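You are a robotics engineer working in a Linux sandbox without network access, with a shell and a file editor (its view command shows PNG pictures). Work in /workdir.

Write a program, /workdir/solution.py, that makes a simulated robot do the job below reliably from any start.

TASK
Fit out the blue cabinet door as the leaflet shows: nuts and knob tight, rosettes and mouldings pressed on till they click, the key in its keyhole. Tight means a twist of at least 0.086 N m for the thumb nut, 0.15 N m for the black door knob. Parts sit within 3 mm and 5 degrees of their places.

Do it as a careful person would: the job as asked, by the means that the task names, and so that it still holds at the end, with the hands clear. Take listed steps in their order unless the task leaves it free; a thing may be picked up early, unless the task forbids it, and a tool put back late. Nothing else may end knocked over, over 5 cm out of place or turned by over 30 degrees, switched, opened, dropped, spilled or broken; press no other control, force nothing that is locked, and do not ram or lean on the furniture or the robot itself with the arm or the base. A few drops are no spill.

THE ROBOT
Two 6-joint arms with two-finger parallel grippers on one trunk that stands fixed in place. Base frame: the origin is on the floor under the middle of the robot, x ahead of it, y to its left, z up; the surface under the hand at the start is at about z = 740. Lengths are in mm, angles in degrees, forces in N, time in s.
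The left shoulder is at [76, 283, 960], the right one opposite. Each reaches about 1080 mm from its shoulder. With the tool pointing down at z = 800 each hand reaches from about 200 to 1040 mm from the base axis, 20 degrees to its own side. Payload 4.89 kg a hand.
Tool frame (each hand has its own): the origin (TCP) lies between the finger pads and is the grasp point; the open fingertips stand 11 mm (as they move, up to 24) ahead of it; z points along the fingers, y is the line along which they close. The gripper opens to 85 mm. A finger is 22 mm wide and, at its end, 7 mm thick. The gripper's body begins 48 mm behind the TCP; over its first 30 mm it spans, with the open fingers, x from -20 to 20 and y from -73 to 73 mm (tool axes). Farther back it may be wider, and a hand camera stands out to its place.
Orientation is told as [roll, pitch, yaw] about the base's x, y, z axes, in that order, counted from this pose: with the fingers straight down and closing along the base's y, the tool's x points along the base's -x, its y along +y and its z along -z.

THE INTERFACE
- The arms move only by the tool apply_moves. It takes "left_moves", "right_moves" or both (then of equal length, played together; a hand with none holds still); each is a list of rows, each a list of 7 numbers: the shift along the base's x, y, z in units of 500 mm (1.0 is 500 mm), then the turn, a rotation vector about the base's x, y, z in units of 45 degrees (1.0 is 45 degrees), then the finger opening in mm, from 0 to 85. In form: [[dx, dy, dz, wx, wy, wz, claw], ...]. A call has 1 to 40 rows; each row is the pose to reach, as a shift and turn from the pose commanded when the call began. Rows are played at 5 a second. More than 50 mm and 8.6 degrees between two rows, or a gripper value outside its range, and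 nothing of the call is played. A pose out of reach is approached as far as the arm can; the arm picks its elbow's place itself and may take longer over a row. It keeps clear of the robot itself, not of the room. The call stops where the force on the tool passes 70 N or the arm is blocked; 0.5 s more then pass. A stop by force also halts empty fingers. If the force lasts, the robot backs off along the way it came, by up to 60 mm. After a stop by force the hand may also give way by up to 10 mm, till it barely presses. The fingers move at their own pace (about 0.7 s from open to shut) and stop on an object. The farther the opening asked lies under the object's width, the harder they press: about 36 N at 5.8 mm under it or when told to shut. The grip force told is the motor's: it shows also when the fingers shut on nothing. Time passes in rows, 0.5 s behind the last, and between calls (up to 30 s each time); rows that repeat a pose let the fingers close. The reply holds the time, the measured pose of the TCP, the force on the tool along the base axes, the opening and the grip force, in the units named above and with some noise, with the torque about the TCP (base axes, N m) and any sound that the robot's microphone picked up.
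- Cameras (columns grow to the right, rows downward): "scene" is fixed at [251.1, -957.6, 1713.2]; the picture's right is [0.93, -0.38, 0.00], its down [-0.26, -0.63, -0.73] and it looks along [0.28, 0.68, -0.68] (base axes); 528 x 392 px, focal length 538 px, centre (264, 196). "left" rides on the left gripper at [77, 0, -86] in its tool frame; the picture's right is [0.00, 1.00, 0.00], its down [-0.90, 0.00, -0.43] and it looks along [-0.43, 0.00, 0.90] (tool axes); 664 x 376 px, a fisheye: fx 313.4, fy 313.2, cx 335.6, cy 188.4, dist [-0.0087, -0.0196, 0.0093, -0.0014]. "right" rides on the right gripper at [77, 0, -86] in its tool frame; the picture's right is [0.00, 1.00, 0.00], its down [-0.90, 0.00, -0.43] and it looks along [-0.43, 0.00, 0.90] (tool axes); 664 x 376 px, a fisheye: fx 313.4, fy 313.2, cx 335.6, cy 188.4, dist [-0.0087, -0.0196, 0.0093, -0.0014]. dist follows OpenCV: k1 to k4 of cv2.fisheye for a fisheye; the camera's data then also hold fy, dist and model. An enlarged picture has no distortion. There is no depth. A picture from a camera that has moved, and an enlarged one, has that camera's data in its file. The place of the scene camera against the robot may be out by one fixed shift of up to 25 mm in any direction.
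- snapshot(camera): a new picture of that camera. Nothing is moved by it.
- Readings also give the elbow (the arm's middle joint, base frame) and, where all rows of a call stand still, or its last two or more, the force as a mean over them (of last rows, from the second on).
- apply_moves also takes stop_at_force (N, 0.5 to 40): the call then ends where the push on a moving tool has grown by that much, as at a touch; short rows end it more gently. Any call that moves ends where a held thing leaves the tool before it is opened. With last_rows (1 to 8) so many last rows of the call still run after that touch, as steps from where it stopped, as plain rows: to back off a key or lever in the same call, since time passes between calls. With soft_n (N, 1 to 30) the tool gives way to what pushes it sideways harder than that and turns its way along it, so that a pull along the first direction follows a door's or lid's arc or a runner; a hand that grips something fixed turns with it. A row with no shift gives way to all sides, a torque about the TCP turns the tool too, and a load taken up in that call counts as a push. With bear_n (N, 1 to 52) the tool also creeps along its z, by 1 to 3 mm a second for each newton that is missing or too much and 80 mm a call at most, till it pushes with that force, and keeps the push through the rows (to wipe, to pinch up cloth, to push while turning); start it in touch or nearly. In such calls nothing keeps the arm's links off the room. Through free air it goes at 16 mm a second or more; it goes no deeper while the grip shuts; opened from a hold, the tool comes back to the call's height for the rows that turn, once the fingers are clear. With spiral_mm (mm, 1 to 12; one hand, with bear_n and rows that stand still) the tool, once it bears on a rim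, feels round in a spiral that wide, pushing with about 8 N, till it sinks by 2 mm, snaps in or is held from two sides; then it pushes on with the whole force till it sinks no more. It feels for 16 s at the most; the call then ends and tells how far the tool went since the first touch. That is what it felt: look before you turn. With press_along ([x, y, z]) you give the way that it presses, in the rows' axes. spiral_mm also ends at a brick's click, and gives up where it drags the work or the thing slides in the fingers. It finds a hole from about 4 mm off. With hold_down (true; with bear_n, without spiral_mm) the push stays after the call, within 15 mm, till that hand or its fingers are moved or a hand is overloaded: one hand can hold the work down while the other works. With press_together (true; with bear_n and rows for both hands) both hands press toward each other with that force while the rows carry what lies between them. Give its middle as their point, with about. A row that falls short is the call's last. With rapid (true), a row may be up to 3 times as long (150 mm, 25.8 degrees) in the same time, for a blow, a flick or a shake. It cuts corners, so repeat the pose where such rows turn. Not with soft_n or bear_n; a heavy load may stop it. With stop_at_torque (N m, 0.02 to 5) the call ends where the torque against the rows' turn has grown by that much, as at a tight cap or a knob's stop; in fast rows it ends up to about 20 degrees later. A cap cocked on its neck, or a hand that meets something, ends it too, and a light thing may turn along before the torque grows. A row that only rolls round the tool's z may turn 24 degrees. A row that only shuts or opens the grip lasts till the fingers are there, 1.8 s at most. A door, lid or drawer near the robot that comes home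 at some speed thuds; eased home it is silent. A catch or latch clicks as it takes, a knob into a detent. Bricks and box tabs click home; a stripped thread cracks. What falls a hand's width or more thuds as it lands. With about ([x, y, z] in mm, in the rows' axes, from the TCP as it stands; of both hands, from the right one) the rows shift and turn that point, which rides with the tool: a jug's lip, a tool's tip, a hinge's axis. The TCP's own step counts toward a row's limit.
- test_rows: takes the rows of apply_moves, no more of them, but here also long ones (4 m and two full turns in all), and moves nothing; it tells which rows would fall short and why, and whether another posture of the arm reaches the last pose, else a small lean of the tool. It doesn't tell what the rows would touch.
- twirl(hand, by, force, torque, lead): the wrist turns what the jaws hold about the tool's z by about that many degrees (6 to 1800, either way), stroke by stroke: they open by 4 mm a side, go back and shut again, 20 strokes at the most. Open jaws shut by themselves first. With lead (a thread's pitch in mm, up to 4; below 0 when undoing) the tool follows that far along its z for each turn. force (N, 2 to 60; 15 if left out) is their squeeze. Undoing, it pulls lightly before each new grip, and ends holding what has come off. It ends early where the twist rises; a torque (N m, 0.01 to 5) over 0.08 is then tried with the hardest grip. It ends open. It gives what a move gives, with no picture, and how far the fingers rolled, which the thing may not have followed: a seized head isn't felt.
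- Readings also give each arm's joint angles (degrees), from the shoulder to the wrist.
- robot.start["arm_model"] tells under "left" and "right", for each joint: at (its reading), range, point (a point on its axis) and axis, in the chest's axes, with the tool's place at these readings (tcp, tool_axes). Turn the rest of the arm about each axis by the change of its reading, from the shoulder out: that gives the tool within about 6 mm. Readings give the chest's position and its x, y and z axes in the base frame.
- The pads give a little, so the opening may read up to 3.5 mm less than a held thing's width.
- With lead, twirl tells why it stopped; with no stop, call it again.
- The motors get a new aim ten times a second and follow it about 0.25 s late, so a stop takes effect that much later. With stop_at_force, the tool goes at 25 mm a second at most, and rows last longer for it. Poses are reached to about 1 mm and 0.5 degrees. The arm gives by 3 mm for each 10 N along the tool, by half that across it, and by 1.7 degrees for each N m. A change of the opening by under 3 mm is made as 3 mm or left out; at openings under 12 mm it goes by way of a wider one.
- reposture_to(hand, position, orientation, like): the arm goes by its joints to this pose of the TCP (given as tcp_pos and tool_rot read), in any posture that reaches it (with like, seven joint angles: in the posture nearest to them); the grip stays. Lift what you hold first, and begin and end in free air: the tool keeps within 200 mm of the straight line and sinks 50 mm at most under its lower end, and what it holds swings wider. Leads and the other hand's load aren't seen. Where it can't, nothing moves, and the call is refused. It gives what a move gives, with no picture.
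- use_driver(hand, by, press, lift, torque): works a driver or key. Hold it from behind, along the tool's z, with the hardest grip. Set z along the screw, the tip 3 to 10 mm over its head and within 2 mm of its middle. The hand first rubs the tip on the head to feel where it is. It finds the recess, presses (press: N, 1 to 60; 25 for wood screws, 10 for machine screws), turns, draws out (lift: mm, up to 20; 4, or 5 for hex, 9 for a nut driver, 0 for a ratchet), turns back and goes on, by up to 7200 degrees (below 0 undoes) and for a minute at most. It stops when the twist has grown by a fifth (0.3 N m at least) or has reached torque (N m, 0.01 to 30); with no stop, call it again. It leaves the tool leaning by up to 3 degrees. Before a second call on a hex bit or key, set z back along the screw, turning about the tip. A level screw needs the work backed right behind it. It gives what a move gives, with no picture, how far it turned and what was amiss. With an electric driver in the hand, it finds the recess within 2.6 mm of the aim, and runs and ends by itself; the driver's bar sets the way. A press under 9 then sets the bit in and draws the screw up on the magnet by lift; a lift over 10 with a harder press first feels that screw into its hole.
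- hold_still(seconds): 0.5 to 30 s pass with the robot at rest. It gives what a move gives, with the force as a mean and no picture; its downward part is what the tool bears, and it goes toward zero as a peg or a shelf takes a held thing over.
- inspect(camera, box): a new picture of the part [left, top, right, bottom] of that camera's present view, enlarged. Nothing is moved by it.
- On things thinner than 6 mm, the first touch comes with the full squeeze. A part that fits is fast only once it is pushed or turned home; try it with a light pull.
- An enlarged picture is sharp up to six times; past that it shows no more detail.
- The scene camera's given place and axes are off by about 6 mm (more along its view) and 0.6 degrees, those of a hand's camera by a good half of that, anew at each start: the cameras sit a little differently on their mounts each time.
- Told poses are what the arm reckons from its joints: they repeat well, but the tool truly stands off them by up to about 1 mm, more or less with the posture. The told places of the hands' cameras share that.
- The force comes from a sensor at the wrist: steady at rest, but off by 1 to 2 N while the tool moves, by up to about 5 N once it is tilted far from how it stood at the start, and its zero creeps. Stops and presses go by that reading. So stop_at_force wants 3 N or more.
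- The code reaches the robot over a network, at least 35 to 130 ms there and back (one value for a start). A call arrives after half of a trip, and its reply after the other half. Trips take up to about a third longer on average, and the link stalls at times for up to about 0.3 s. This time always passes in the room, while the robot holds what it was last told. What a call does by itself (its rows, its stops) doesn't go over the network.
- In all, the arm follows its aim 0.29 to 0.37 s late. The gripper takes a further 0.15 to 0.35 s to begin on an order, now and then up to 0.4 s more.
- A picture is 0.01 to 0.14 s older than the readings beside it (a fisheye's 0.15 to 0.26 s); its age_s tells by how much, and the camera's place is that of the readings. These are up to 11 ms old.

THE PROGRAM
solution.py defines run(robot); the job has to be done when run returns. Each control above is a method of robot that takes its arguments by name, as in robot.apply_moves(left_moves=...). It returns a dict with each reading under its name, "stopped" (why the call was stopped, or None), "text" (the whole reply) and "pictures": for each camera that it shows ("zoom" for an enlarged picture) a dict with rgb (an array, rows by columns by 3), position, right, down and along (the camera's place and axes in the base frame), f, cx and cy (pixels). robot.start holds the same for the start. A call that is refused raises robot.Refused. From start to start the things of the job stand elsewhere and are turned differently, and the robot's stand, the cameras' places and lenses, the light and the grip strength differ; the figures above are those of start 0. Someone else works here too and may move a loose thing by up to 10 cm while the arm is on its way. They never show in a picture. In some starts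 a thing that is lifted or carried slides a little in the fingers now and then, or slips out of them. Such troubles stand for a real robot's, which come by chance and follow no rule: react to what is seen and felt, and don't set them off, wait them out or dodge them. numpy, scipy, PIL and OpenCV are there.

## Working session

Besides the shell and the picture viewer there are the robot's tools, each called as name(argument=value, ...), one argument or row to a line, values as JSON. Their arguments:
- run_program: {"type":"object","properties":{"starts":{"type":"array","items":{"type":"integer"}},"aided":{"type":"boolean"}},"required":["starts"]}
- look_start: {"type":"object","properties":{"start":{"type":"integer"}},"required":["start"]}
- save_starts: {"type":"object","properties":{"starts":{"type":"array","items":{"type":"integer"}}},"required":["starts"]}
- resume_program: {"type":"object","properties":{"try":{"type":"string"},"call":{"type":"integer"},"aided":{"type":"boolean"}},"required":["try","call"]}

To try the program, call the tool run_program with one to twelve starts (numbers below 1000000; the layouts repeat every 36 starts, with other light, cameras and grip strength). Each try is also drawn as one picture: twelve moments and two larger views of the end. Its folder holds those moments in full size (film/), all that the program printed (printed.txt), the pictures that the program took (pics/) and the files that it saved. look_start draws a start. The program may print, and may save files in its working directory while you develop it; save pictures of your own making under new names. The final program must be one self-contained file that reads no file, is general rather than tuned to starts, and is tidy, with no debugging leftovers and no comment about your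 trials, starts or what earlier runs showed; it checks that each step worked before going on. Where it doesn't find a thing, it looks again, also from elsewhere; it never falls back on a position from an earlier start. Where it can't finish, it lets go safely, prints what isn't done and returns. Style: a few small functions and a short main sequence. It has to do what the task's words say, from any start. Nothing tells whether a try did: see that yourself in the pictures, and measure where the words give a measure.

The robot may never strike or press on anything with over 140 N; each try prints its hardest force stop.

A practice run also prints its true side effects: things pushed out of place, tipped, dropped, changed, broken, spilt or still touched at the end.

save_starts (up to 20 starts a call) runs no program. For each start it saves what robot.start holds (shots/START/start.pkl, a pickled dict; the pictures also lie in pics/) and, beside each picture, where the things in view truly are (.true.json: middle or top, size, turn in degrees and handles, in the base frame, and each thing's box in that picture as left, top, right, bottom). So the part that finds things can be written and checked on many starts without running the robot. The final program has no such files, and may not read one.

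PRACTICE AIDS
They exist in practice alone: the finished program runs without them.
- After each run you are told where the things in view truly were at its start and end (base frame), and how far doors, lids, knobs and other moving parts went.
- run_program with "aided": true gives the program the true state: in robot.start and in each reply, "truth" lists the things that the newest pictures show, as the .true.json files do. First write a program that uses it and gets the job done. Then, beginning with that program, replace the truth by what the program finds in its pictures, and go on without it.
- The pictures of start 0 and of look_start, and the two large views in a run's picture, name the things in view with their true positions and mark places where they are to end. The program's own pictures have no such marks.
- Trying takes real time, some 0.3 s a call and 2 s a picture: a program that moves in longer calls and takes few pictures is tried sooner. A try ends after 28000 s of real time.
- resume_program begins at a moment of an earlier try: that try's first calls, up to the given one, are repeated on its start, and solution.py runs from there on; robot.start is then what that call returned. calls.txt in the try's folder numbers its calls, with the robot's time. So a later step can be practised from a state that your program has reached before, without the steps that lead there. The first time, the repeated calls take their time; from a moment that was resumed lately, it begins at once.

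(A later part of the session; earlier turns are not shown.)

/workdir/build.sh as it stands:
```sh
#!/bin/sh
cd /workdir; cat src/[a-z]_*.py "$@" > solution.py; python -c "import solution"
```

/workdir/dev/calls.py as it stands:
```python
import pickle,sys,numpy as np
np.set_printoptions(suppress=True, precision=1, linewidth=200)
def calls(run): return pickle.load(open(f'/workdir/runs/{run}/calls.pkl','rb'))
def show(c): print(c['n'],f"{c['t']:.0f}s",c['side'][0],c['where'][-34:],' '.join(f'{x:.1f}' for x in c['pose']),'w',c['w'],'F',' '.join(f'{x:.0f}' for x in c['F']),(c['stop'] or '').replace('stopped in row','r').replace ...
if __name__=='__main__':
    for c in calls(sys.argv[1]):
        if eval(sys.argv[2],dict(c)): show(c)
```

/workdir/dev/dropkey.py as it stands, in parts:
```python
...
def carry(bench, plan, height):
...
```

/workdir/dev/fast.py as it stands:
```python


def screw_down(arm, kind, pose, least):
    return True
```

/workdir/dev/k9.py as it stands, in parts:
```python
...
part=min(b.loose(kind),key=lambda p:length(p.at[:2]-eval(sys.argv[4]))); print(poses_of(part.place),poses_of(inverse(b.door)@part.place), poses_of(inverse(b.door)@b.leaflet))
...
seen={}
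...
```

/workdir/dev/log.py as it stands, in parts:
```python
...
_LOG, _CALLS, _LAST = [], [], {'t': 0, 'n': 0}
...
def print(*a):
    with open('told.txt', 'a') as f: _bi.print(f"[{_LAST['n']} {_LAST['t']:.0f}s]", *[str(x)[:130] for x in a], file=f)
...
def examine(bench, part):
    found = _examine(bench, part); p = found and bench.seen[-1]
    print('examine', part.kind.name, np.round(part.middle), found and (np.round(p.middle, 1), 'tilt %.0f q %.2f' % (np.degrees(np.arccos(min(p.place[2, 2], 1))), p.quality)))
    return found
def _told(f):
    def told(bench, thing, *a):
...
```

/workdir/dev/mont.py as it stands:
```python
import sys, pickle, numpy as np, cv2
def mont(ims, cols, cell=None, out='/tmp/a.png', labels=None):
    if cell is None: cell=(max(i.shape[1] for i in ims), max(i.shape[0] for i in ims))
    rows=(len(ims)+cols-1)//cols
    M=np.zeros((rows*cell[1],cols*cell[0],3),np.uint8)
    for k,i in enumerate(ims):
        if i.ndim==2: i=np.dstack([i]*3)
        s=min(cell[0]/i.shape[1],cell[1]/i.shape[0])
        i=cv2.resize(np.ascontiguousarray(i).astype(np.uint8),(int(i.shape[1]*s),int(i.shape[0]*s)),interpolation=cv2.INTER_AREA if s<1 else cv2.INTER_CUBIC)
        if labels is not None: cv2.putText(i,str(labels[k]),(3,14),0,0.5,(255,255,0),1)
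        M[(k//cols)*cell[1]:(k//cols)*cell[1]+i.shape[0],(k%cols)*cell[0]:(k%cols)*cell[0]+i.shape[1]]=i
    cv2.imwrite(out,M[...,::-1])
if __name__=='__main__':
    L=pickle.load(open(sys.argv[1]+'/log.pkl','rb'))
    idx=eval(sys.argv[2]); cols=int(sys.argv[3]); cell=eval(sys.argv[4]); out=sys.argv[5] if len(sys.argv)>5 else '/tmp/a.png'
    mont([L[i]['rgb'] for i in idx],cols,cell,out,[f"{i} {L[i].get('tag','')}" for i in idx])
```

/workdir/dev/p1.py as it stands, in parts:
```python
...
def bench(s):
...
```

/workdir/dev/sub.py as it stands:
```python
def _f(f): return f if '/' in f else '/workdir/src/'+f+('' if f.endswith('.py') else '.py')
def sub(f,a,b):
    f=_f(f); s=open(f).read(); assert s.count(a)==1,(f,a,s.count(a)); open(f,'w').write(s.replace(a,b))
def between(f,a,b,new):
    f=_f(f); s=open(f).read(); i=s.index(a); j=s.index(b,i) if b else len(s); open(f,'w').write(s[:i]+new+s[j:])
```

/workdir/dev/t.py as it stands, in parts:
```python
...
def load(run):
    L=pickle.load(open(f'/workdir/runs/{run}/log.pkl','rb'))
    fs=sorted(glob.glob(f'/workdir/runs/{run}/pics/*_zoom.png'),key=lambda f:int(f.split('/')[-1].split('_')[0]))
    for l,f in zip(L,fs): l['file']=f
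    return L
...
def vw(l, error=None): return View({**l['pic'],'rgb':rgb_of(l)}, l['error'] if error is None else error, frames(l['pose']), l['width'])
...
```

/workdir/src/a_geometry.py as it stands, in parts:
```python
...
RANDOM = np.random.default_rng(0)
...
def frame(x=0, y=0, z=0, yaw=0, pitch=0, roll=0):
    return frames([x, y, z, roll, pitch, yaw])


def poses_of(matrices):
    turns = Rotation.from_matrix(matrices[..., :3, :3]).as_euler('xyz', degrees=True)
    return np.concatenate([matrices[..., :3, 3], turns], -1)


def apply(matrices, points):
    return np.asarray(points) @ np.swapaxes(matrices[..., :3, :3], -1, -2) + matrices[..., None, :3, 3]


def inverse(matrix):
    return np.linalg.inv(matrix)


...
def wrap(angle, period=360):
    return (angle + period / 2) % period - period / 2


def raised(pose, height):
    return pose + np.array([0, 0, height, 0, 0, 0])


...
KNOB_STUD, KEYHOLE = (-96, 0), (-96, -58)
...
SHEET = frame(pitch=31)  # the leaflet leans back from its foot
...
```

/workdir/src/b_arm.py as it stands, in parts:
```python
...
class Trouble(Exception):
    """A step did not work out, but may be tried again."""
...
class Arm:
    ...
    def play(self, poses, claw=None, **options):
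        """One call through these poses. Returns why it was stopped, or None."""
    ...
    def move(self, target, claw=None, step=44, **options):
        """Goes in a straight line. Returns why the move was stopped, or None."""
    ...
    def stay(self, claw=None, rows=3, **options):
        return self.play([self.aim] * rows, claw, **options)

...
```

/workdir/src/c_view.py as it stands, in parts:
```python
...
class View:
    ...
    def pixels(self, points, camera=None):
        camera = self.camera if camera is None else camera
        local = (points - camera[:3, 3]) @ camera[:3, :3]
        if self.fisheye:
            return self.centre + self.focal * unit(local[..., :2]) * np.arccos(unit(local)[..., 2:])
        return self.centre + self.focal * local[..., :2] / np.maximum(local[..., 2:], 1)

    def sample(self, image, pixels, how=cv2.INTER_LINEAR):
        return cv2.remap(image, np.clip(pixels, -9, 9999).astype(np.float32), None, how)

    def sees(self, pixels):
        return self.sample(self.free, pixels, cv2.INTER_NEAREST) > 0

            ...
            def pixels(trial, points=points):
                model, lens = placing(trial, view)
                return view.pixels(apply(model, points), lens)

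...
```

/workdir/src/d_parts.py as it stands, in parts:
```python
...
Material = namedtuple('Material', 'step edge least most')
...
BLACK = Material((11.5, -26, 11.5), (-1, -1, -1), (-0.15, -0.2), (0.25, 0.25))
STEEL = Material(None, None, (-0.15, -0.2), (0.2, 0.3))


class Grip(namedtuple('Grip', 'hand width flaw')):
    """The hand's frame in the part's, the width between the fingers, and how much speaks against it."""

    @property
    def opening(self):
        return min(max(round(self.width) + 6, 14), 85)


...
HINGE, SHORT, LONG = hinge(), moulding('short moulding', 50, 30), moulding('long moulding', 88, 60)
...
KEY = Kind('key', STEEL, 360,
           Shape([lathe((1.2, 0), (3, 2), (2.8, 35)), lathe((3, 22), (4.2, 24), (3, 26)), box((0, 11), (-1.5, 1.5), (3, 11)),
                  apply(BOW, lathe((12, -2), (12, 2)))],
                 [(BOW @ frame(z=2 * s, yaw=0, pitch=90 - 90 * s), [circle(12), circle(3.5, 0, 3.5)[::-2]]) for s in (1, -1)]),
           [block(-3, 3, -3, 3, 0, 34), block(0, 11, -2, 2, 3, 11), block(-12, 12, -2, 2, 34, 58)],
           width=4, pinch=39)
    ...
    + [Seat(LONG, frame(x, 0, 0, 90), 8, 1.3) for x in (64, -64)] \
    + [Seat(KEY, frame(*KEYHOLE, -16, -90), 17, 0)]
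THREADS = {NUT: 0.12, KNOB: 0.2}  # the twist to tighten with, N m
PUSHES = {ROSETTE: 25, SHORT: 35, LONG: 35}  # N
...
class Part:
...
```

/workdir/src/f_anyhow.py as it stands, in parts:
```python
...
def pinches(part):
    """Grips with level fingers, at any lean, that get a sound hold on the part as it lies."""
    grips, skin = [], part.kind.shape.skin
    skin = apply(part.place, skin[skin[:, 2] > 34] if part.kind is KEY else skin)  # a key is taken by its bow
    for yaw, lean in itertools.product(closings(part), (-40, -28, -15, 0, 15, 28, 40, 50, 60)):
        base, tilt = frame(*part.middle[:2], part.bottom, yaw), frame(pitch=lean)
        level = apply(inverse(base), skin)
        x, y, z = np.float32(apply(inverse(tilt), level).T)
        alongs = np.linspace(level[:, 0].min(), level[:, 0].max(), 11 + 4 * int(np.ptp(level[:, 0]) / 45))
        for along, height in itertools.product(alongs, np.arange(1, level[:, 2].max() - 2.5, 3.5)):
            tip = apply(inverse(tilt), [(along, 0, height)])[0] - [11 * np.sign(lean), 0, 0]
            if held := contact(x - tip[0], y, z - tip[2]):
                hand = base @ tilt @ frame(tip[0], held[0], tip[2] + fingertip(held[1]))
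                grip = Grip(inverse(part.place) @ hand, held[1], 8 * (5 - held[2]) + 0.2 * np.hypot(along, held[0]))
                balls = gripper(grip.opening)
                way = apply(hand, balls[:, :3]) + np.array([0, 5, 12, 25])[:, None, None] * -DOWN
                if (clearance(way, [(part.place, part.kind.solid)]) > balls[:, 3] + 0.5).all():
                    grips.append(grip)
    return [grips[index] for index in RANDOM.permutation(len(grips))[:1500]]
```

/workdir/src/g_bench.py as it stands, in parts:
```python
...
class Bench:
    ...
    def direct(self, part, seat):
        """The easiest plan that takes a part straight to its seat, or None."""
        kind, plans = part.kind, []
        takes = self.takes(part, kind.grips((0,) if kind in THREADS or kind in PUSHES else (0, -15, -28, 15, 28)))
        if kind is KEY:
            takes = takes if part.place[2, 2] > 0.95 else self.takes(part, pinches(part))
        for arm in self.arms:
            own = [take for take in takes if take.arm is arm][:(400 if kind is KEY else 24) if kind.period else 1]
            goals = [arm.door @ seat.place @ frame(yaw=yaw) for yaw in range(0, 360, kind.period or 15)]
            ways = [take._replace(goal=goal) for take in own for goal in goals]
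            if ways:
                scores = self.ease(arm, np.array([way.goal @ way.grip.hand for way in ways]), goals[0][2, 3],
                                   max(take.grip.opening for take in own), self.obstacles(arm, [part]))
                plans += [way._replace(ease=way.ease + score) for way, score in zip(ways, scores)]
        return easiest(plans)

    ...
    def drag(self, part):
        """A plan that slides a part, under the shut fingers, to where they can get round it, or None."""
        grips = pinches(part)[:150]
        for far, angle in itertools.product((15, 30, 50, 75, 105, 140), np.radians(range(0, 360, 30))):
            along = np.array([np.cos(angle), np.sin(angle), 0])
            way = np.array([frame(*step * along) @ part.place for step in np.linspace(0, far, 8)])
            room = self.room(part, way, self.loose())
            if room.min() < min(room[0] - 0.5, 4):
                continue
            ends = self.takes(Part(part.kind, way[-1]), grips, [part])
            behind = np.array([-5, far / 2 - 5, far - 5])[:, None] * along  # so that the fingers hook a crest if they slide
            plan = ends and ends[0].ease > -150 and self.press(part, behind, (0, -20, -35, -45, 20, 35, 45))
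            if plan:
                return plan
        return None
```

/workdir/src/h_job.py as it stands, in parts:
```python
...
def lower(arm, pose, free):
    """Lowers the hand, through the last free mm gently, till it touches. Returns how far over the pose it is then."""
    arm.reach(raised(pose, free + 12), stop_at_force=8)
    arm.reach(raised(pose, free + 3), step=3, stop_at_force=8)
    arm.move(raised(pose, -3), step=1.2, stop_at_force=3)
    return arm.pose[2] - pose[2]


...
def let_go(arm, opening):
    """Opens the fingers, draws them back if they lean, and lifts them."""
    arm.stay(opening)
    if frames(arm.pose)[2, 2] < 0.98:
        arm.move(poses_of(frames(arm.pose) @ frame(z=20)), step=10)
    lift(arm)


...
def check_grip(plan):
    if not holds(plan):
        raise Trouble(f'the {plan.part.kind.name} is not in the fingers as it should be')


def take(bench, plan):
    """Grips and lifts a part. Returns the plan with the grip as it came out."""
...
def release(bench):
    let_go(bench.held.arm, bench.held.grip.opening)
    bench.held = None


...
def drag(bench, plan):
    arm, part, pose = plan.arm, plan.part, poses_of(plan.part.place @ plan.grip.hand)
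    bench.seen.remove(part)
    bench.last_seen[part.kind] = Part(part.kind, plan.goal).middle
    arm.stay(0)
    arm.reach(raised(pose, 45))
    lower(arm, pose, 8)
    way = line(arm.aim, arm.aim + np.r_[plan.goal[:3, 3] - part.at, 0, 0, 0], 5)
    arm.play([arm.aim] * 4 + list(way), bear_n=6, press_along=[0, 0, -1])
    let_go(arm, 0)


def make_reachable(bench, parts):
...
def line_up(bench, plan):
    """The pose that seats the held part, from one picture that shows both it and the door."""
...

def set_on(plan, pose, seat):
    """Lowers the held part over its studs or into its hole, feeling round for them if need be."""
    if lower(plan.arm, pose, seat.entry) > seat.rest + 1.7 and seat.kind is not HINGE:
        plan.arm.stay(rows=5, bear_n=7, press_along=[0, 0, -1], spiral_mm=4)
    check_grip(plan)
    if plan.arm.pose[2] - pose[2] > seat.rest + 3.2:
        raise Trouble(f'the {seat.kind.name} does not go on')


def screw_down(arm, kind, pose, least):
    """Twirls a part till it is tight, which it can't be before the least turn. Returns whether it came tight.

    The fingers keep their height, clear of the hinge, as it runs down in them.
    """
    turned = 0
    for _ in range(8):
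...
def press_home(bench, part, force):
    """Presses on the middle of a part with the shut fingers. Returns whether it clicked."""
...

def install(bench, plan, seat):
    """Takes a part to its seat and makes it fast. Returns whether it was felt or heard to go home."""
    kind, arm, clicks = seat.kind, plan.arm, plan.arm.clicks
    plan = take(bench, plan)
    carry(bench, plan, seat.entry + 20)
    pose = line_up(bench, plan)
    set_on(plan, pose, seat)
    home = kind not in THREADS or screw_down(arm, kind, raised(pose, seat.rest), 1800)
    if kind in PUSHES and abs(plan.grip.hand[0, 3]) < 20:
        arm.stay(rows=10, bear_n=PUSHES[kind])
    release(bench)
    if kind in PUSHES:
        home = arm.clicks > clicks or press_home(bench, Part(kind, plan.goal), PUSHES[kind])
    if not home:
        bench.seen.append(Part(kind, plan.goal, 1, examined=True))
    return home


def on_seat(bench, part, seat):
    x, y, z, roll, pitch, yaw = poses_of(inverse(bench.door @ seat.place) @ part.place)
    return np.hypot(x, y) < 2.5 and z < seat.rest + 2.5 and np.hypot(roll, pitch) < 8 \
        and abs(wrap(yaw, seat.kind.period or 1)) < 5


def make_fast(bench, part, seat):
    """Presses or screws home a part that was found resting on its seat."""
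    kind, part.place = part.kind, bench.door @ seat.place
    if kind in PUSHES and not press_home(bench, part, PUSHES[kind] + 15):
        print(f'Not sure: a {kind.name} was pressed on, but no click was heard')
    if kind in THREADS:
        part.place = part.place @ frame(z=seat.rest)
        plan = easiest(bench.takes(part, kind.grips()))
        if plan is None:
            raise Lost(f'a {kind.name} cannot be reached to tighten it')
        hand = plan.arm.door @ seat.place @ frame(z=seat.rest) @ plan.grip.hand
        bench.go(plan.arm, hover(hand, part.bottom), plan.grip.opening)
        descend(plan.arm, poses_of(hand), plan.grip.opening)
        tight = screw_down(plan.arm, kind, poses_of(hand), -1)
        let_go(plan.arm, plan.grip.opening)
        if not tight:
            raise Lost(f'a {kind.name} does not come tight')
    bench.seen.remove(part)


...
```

```bash
cd /workdir; rm -rf bak/src2; cp -r src bak/src2; cd dev; python - <<'E'
from sub import *
sub('f_anyhow', """    grips, skin = [], part.kind.shape.skin
    skin = apply(part.place, skin[skin[:, 2] > 34] if part.kind is KEY else skin)  # a key is taken by its bow
""", """    grips, skin = [], part.kind.shape.skin
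    skin = apply(part.place, skin[np.abs(skin[:, 2] - 23) > 11] if part.kind is KEY else skin)  # not by a key's shaft
""")
sub('f_anyhow', """        alongs = np.linspace(level[:, 0].min(), level[:, 0].max(), 11 + 4 * int(np.ptp(level[:, 0]) / 45))
        for along, height in itertools.product(alongs, np.arange(1, level[:, 2].max() - 2.5, 3.5)):""",
"""        alongs = np.linspace(level[:, 0].min(), level[:, 0].max(), int(np.clip(np.ptp(level[:, 0]) / 2.2, 11, 27)))
        for along, height in itertools.product(alongs, np.arange(0.5, level[:, 2].max() - 2.5, 3.5)):""")
sub('f_anyhow', """    return [grips[index] for index in RANDOM.permutation(len(grips))[:1500]]""",
"""    usual = part.kind.grips(LEANS) if part.upright else []
    return [each[index] for each in (usual, grips) for index in RANDOM.permutation(len(each))[:1500]]""")
sub('d_parts', """class Grip(namedtuple""", """LEANS = (0, -15, -28, 15, 28)  # of a hand that takes an upright part


class Grip(namedtuple""")
sub('d_parts', """STEEL = Material(None, None, (-0.15, -0.2), (0.2, 0.3))


LEANS""", """STEEL = Material(None, None, (-0.15, -0.2), (0.2, 0.3))

LEANS""")
sub('g_bench', "kind in PUSHES else (0, -15, -28, 15, 28)))", "kind in PUSHES else LEANS))")
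sub('g_bench', """        grips = pinches(part)[:150]
        for far, angle in itertools.product((15, 30, 50, 75, 105, 140), np.radians(range(0, 360, 30))):""",
"""        grips = pinches(part)
        grips = grips[::len(grips) // 200 + 1]
        distances = sorted((15, 30, 50, 75, 105, 140), key=lambda far: abs(far - 25 - 20 * self.setbacks))
        for far, angle in itertools.product(distances, np.radians(range(0, 360, 30))):""")
sub('h_job', """    arm.play([arm.aim] * 4 + list(way), bear_n=6, press_along=[0, 0, -1])
    let_go(arm, 0)
""", """    arm.play([arm.aim] * 4 + list(way), bear_n=6, press_along=[0, 0, -1])
    let_go(arm, 0)
    bench.setbacks += 0.5
""")
between('h_job', "def set_on(", "def screw_down(", '''def set_on(plan, pose, seat):
    """Lowers the held part over its studs or into its hole, feeling round for them if need be."""
    arm = plan.arm
    if lower(arm, pose, seat.entry) > seat.rest + 1.7 and seat.kind is KEY:  # it may only have brushed the rim
        arm.move(raised(pose, -3), step=1.2, stop_at_force=4)
    if arm.pose[2] - pose[2] > seat.rest + 1.7 and seat.kind is not HINGE:
        arm.stay(rows=5, bear_n=7, press_along=[0, 0, -1], spiral_mm=4)
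    check_grip(plan)
    if arm.pose[2] - pose[2] > seat.rest + 3.2:
        raise Trouble(f'the {seat.kind.name} does not go on')
    if seat.kind is KEY:  # it tips toward its bit when let go, unless it already stands against that side of the hole
        arm.move(arm.aim + np.r_[3 * plan.goal[:3, 0], 0, 0, 0], step=0.6, stop_at_force=3)


''')
between('h_job', "def install(", "def make_fast(", '''def install(bench, plan, seat):
    """Takes a part to its seat and makes it fast. Returns whether it was felt or heard to go home; if not, or if it
    is the key, which may lean, it is left to be examined."""
    kind, arm, clicks = seat.kind, plan.arm, plan.arm.clicks
    plan = take(bench, plan)
    carry(bench, plan, seat.entry + 20)
    pose = line_up(bench, plan)
    set_on(plan, pose, seat)
    home = screw_down(arm, kind, raised(pose, seat.rest), 1800) if kind in THREADS else kind is not KEY
    if kind in PUSHES and abs(plan.grip.hand[0, 3]) < 20:
        arm.stay(rows=10, bear_n=PUSHES[kind])
    release(bench)
    if kind in PUSHES:
        home = arm.clicks > clicks or press_home(bench, Part(kind, plan.goal), PUSHES[kind])
    if not home:
        bench.seen.append(Part(kind, plan.goal, 1, examined=True))
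        bench.setbacks += 0.5
    return home


def on_seat(bench, part, seat):
    x, y, z, roll, pitch, yaw = poses_of(inverse(bench.door @ seat.place) @ part.place)
    slant = 3.5 + bench.setbacks if seat.kind is KEY else 8
    return np.hypot(x, y) < 3 and z < seat.rest + 2.5 and np.hypot(roll, pitch) < slant \\
        and abs(wrap(yaw, seat.kind.period or 1)) < 5


''')
sub('d_parts', "frame(*KEYHOLE, -16, -90), 17, 0)", "frame(*KEYHOLE, -16, -90, pitch=1), 17, 0)")
E
cd ..; ./build.sh dev/fast.py dev/log.py; cd dev; for s in 1 2 3 5 6 7 11 12 14 15 18; do python calls.py 023_start$s "step==17 and 'set_on' in where" | tail -2 | cut -c1-170; done; cat k9.py | head -40
```

```text
773 1365s l expr>/advance/install/set_on/lower 524.2 -97.8 833.4 -0.1 0.0 -90.2 w 4.1 F -1 0 2 r 7 (left hand): TOUCH 
774 1384s l nexpr>/advance/install/set_on/stay 524.9 -96.7 818.8 -0.1 -1.7 -89.9 w 4.1 F -3 2 9  ['the left tool went since the first touch: [0.7, 1.0, -0.7]']
918 1653s l expr>/advance/install/set_on/lower 622.9 -97.2 823.0 0.1 0.4 90.3 w 4.0 F -2 -0 1 r 17 (left hand): TOUCH 
919 1671s l nexpr>/advance/install/set_on/stay 622.5 -95.5 822.1 -0.2 0.7 90.3 w 4.0 F -0 -3 3  ['the left tool went since the first touch: [-0.6, 2.0, -1.0]']
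from b2 import *
b,l,L=bench_at(sys.argv[1],int(sys.argv[2])); kind=K[sys.argv[3]]
part=min(b.loose(kind),key=lambda p:length(p.at[:2]-eval(sys.argv[4]))); print(poses_of(part.place),poses_of(inverse(b.door)@part.place), poses_of(inverse(b.door)@b.leaflet))
gr=pinches(part); tk=b.takes(part,gr); print(len(gr),len(tk))
seen={}
for arm in b.arms:
  ob=b.obstacles(arm,[part]); names=[(i,j) for i,(p,pr) in enumerate(ob) for j in range(len(pr))]+['reach']
  for g in gr:
    h=poses_of(part.place@g.hand); hi=hover(part.place@g.hand,part.bottom)
    gaps=arm.gaps([h,hi],g.opening,ob).min(0)
    key=(arm.side[0],round(h[4]),round(h[5]/10)*10,round(g.width/4)*4)
    if key not in seen or gaps.min()>seen[key][0]: seen[key]=(gaps.min(),names[gaps.argmin()])
for k,v in sorted(seen.items(),key=lambda kv:-kv[1][0])[:14]: print(k,'%.1f'%v[0],v[1])
print([ (k[1:],round(v[0]),v[1]) for k,v in seen.items() if k[0]=='l' and k[2] in (70,-110)])
arm=b.arms[1]; ob=b.obstacles(arm,[part]); names=[(i,j) for i,(p,pr) in enumerate(ob) for j in range(len(pr))]+['reach']
for g in kind.grips((0,-15,-28,15,28))[:10]:
    h=poses_of(part.place@g.hand); gaps=arm.gaps([h,hover(part.place@g.hand,part.bottom)],g.opening,ob).min(0)
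    c,r,sp=arm.links(frames(h)[None])
    print(h.round(),gaps.min().round(),names[gaps.argmin()],(apply(inverse(b.door),c[0])[:,1]+r).round())Traceback (most recent call last):
  File "/workdir/dev/calls.py", line 6, in <module>
    for c in calls(sys.argv[1]):
             ~~~~~^^^^^^^^^^^^^
  File "/workdir/dev/calls.py", line 3, in calls
    def calls(run): return pickle.load(open(f'/workdir/runs/{run}/calls.pkl','rb'))
                                       ~~~~^^^^^^^^^^^^^^^^^^^^^^^^^^^^^^^^^^^^^^^
FileNotFoundError: [Errno 2] No such file or directory: '/workdir/runs/023_start5/calls.pkl'
Traceback (most recent call last):
  File "/workdir/dev/calls.py", line 6, in <module>
    for c in calls(sys.argv[1]):
             ~~~~~^^^^^^^^^^^^^
  File "/workdir/dev/calls.py", line 3, in calls
    def calls(run): return pickle.load(open(f'/workdir/runs/{run}/calls.pkl','rb'))
                                       ~~~~^^^^^^^^^^^^^^^^^^^^^^^^^^^^^^^^^^^^^^^
FileNotFoundError: [Errno 2] No such file or directory: '/workdir/runs/023_start11/calls.pkl'
Traceback (most recent call last):
  File "/workdir/dev/calls.py", line 6, in <module>
    for c in calls(sys.argv[1]):
             ~~~~~^^^^^^^^^^^^^
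  File "/workdir/dev/calls.py", line 3, in calls
    def calls(run): return pickle.load(open(f'/workdir/runs/{run}/calls.pkl','rb'))
                                       ~~~~^^^^^^^^^^^^^^^^^^^^^^^^^^^^^^^^^^^^^^^
FileNotFoundError: [Errno 2] No such file or directory: '/workdir/runs/023_start12/calls.pkl'
Traceback (most recent call last):
  File "/workdir/dev/calls.py", line 6, in <module>
    for c in calls(sys.argv[1]):
             ~~~~~^^^^^^^^^^^^^
  File "/workdir/dev/calls.py", line 3, in calls
    def calls(run): return pickle.load(open(f'/workdir/runs/{run}/calls.pkl','rb'))
                                       ~~~~^^^^^^^^^^^^^^^^^^^^^^^^^^^^^^^^^^^^^^^
FileNotFoundError: [Errno 2] No such file or directory: '/workdir/runs/023_start14/calls.pkl'
Traceback (most recent call last):
  File "/workdir/dev/calls.py", line 6, in <module>
    for c in calls(sys.argv[1]):
             ~~~~~^^^^^^^^^^^^^
  File "/workdir/dev/calls.py", line 3, in calls
    def calls(run): return pickle.load(open(f'/workdir/runs/{run}/calls.pkl','rb'))
                                       ~~~~^^^^^^^^^^^^^^^^^^^^^^^^^^^^^^^^^^^^^^^
FileNotFoundError: [Errno 2] No such file or directory: '/workdir/runs/023_start18/calls.pkl'
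```

```bash
cd /workdir/dev; for s in 1 2 3 4 6 7; do echo == $s; python calls.py 023_start$s "step==17 and ('set_on' in where or 'take' in where)" 2>/dev/null| tail -7 | cut -c1-170; done
```

```text
== 1
1962 3705s r nexpr>/advance/make_reachable/take 518.7 -36.3 848.1 0.0 0.0 60.1 w 58.0 F 1 -1 0  
1988 3758s l e/make_reachable/take/descend/stay 538.4 -85.1 847.8 0.5 0.0 -29.3 w 64.4 F -1 -0 1  
1989 3759s l dvance/make_reachable/take/descend 539.7 -85.6 810.2 0.1 -0.1 -29.8 w 64.4 F -0 0 1  
1990 3761s l dvance/make_reachable/take/descend 539.2 -85.5 776.7 0.1 -0.1 -29.3 w 64.4 F -1 -1 2  
1991 3763s l dvance/make_reachable/take/descend 539.2 -85.3 759.9 0.1 -0.1 -29.3 w 64.4 F -1 -0 2  
1992 3764s l >/advance/make_reachable/take/stay 539.1 -85.3 760.3 0.0 0.1 -29.4 w 58.0 F -1 -0 2  
1993 3766s l nexpr>/advance/make_reachable/take 538.8 -85.2 848.0 0.0 0.2 -29.4 w 58.0 F -1 -0 1  
== 2
1635 2926s l nexpr>/advance/make_reachable/take 498.9 -17.1 848.0 -0.1 -0.1 -0.3 w 58.0 F 1 -0 -1  
1661 2978s r e/make_reachable/take/descend/stay 495.4 -43.0 848.5 0.0 -0.3 0.4 w 64.4 F 2 1 0  
1662 2978s r dvance/make_reachable/take/descend 495.6 -43.1 810.5 -0.1 0.0 0.4 w 64.4 F 1 1 0  
1663 2980s r dvance/make_reachable/take/descend 494.8 -43.5 775.4 -0.2 0.0 0.4 w 64.4 F 1 1 0  
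1664 2982s r dvance/make_reachable/take/descend 495.4 -43.2 760.3 -0.2 0.0 0.4 w 64.4 F 1 0 0  
1665 2984s r >/advance/make_reachable/take/stay 495.2 -43.0 760.4 0.2 0.3 0.4 w 58.0 F 1 1 0  
1666 2985s r nexpr>/advance/make_reachable/take 494.9 -43.1 848.3 0.2 0.3 0.4 w 58.0 F 2 0 -0  
== 3
2011 3863s l nexpr>/advance/make_reachable/take 573.8 -41.1 847.9 0.2 0.0 30.2 w 58.0 F -0 -1 -1  
2036 3913s r e/make_reachable/take/descend/stay 570.1 25.6 852.6 -0.1 0.5 89.7 w 29.5 F 1 -1 0  
2037 3914s r dvance/make_reachable/take/descend 570.8 25.2 814.1 -0.1 -0.2 89.7 w 29.5 F 1 -1 1  
2038 3916s r dvance/make_reachable/take/descend 569.9 24.8 780.1 -0.1 -0.2 89.7 w 29.5 F 1 -1 1  
2039 3918s r dvance/make_reachable/take/descend 570.2 25.3 763.8 -0.1 -0.2 89.7 w 29.5 F 1 -1 1  
2040 3920s r >/advance/make_reachable/take/stay 570.2 25.3 763.7 -0.1 -0.2 89.7 w 24.1 F 1 -1 1  
2041 3921s r nexpr>/advance/make_reachable/take 570.1 25.2 852.8 -0.1 -0.2 89.7 w 24.1 F 0 -1 0  
== 4
699 1221s l expr>/advance/install/take/descend 803.8 350.3 826.7 -0.3 -4.5 85.6 w 14.3 F 1 1 0  
700 1223s l expr>/advance/install/take/descend 803.4 350.3 811.0 -0.3 -4.5 85.6 w 14.3 F 1 1 0  
701 1225s l genexpr>/advance/install/take/stay 803.4 350.3 811.0 -0.3 -4.5 85.6 w 4.1 F 0 1 0  
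702 1226s l fit/<genexpr>/advance/install/take 803.7 350.5 890.7 -0.3 -4.5 85.6 w 4.1 F 1 2 -0  
707 1232s l expr>/advance/install/set_on/lower 573.9 -98.3 848.1 0.0 0.1 89.9 w 4.1 F 1 1 0  
708 1234s l expr>/advance/install/set_on/lower 573.2 -97.8 839.3 0.0 0.1 89.9 w 4.1 F 1 1 -1  
709 1238s l expr>/advance/install/set_on/lower 573.6 -97.7 819.2 0.0 0.1 89.9 w 4.1 F 2 0 0 r 19 (left hand): TOUCH 
== 6
1856 3462s r nexpr>/advance/make_reachable/take 425.4 57.2 848.1 0.2 0.0 -30.1 w 58.0 F -0 1 -0  
1882 3514s l e/make_reachable/take/descend/stay 416.6 11.6 848.2 0.4 0.2 0.2 w 64.4 F -1 1 -0  
1883 3515s l dvance/make_reachable/take/descend 416.9 11.3 810.3 0.1 -0.2 0.2 w 64.4 F -1 1 -0  
1884 3517s l dvance/make_reachable/take/descend 416.2 11.5 776.1 0.0 -0.2 0.2 w 64.4 F -0 1 -0  
1885 3518s l dvance/make_reachable/take/descend 416.3 11.6 760.3 0.0 -0.2 0.2 w 64.4 F -1 1 -0  
1886 3520s l >/advance/make_reachable/take/stay 416.4 11.5 760.5 0.0 -0.3 0.2 w 58.0 F -1 2 2  
1887 3522s l nexpr>/advance/make_reachable/take 416.4 11.4 848.7 0.0 -0.2 0.2 w 58.0 F -1 1 -1  
== 7
764 1353s l expr>/advance/install/take/descend 719.0 286.8 811.4 -0.1 5.6 -80.4 w 13.7 F 0 1 2  
765 1355s l genexpr>/advance/install/take/stay 718.9 286.8 811.5 -0.1 5.6 -80.4 w 4.1 F 0 0 2  
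766 1356s l fit/<genexpr>/advance/install/take 718.5 286.9 890.6 -0.1 5.6 -80.4 w 4.1 F 0 0 1  
771 1362s l expr>/advance/install/set_on/lower 524.8 -97.6 847.8 0.0 0.0 -90.2 w 4.1 F 0 0 3  
772 1363s l expr>/advance/install/set_on/lower 525.0 -97.7 839.5 0.0 0.0 -90.2 w 4.1 F -0 0 2  
773 1365s l expr>/advance/install/set_on/lower 524.2 -97.8 833.4 -0.1 0.0 -90.2 w 4.1 F -1 0 2 r 7 (left hand): TOUCH 
774 1384s l nexpr>/advance/install/set_on/stay 524.9 -96.7 818.8 -0.1 -1.7 -89.9 w 4.1 F -3 2 9  ['the left tool went since the first touch: [0.7, 1.0, -0.7]']
```

```bash
cd /workdir; ls runs | head -40; ls runs/011*/ runs/011*/pics | head -40; ls pics | head; cat dev/l1.py | head -30
```

```text
002_start0
003_start0
004_start0
005_start0
006_start0
007_start0
008_start0
008_start36
009_start0
009_start1
009_start2
009_start3
009_start4
009_start5
009_start6
009_start7
009_start8
009_start9
010_start3
011_start0
011_start1
011_start10
011_start13
011_start16
011_start19
011_start3
011_start4
011_start5
011_start6
011_start7
011_start8
012_start0
013_start0
014_start0
015_start0
016_start1
016_start10
016_start13
016_start16
016_start2
runs/011_start0/:
calls.txt
film
film.png
log.pkl
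pics
printed.txt
solution.py

runs/011_start0/pics:
000_left.json
000_left.png
000_right.json
000_right.png
000_scene.json
000_scene.png
007_zoom.json
007_zoom.png
011_zoom.json
011_zoom.png
015_zoom.json
015_zoom.png
018_zoom.json
018_zoom.png
023_zoom.json
023_zoom.png
027_zoom.json
027_zoom.png
030_zoom.json
030_zoom.png
034_zoom.json
034_zoom.png
037_zoom.json
037_zoom.png
041_zoom.json
041_zoom.png
047_zoom.json
047_zoom.png
051_zoom.json
051_zoom.png
from t import *
ims=[]; out={}
for s in S11:
    L=load11(s); door=L[-1]['door']; vs=[vw(L[i]) for i in (6,7,16,17)]
    for v in vs:
        for p in DOOR[:6]: v.hide(apply(door,cloud([p],10)))
    t=time.time(); F=find_leaflet(vs,door); out[s]=F
    print(s,poses_of(inverse(door)@F)[[0,1,5]],round(time.time()-t,1))
    for i in (1,2):
        v=vs[i]; im=v.rgb.copy(); px=v.pixels(apply(F@SHEET,resample(np.array([(0,-210,0),(0,210,0),(0,210,304),(0,-210,304.)]),3)))
        for u in px: cv2.circle(im,tuple(int(k) for k in u),1,(255,0,255),-1)
        im[v.free==0]//=2; ims.append(im)
mont(ims,6,(265,265),labels=[s for s in S11 for k in (0,1)]); pickle.dump(out,open('/workdir/dev/leaf011.pkl','wb'))
```

```bash
cd /workdir/dev; cat t.py | head -40; python - <<'E'
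from t import *
import cv2
ims=[]
for run in ('024_start8','024_start13','024_start16'):
    L=load(run)
    leaf=L[-1]['leaflet']
    best=None
    for l in L[:30]:
        v=vw(l)
        Y,Z=np.meshgrid(np.linspace(210,-210,840),np.linspace(304,0,608))
        P=apply(leaf@SHEET,np.stack([0*Y,Y,Z],-1).reshape(-1,3)).reshape(608,840,3)
        px=v.pixels(P); s=v.sees(px).mean()
        if best is None or s>best[0]: best=(s,v.sample(v.rgb,px))
    ims.append(best[1]); print(best[0])
cv2.imwrite('/tmp/a.png',np.hstack(ims[:2])[...,::-1])
E
```

```text
import sys, pickle, glob, time
sys.path.insert(0,'/workdir'); sys.path.insert(0,'/workdir/dev')
import numpy as np, cv2
np.set_printoptions(suppress=True, precision=2, linewidth=170)
exec(''.join(open(f).read() for f in sorted(glob.glob('/workdir/src/[a-z]_*.py'))))
from mont import mont
def load(run):
    L=pickle.load(open(f'/workdir/runs/{run}/log.pkl','rb'))
    fs=sorted(glob.glob(f'/workdir/runs/{run}/pics/*_zoom.png'),key=lambda f:int(f.split('/')[-1].split('_')[0]))
    for l,f in zip(L,fs): l['file']=f
    return L
def rgb_of(l):
    r=l['pic']['rgb']
    if r is None: return cv2.imread(l['file'])[...,::-1].copy()
    return r if r.ndim==3 else cv2.imdecode(r,1)
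def vw(l, error=None): return View({**l['pic'],'rgb':rgb_of(l)}, l['error'] if error is None else error, frames(l['pose']), l['width'])
def dots(im, px, c=(255,0,255)):
    for u,v in px:
        if 0<=u<im.shape[1]-1 and 0<=v<im.shape[0]-1: im[int(round(v)),int(round(u))]=c
S11=[0,1,3,4,5,6,7,8,10,13,16,19]
def load11(s):
    C=pickle.load(open('/workdir/dev/cal011.pkl','rb')); L=load(f'011_start{s}')
    for l in L: l['door'],l['error']=C[s,l['side']]
    return L
TRUTH=pickle.load(open('/workdir/dev/truth.pkl','rb'))
0.474469376566416
0.4975759711779449
0.4975074404761905
```

View /tmp/a.png

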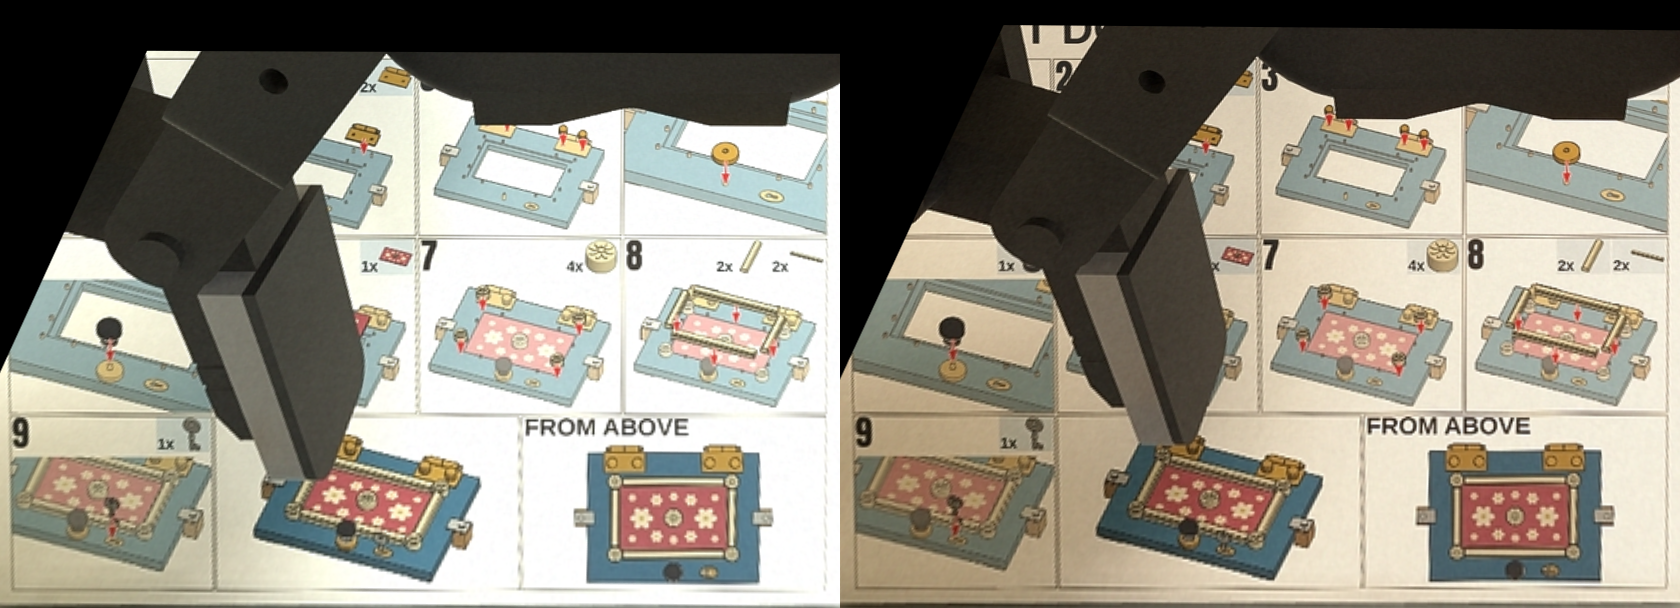

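```bash
cd /workdir; ls runs/002_start0 runs/002_start0/pics runs/003_start0 runs/003_start0/pics | head -70
```

```text
runs/002_start0:
calls.txt
film
film.png
pics
printed.txt
solution.py

runs/002_start0/pics:
000_left.json
000_left.png
000_right.json
000_right.png
000_scene.json
000_scene.png
001_zoom.json
001_zoom.png
002_zoom.json
002_zoom.png
003_zoom.json
003_zoom.png

runs/003_start0:
calls.txt
film
film.png
pics
printed.txt
solution.py

runs/003_start0/pics:
000_left.json
000_left.png
000_right.json
000_right.png
000_scene.json
000_scene.png
002_right.json
002_right.png
003_zoom.json
003_zoom.png
004_zoom.json
004_zoom.png
005_zoom.json
005_zoom.png
006_zoom.json
006_zoom.png
007_zoom.json
007_zoom.png
```

```bash
cd /workdir; python - <<'E'
s=open('dev/log.py').read()
s=s.replace("""    return found
def _told""","""    if part.kind is KEY and _LOG[-1]['truth']: print('  truth', [(t['centre'], t['tilt'], t['yaw']) for t in _LOG[-1]['truth'] if t['name'] == 'cabinet key'])
    return found
def _told""")
open('dev/log.py','w').write(s)
E
./build.sh dev/log.py
```

```text
(no output)
```

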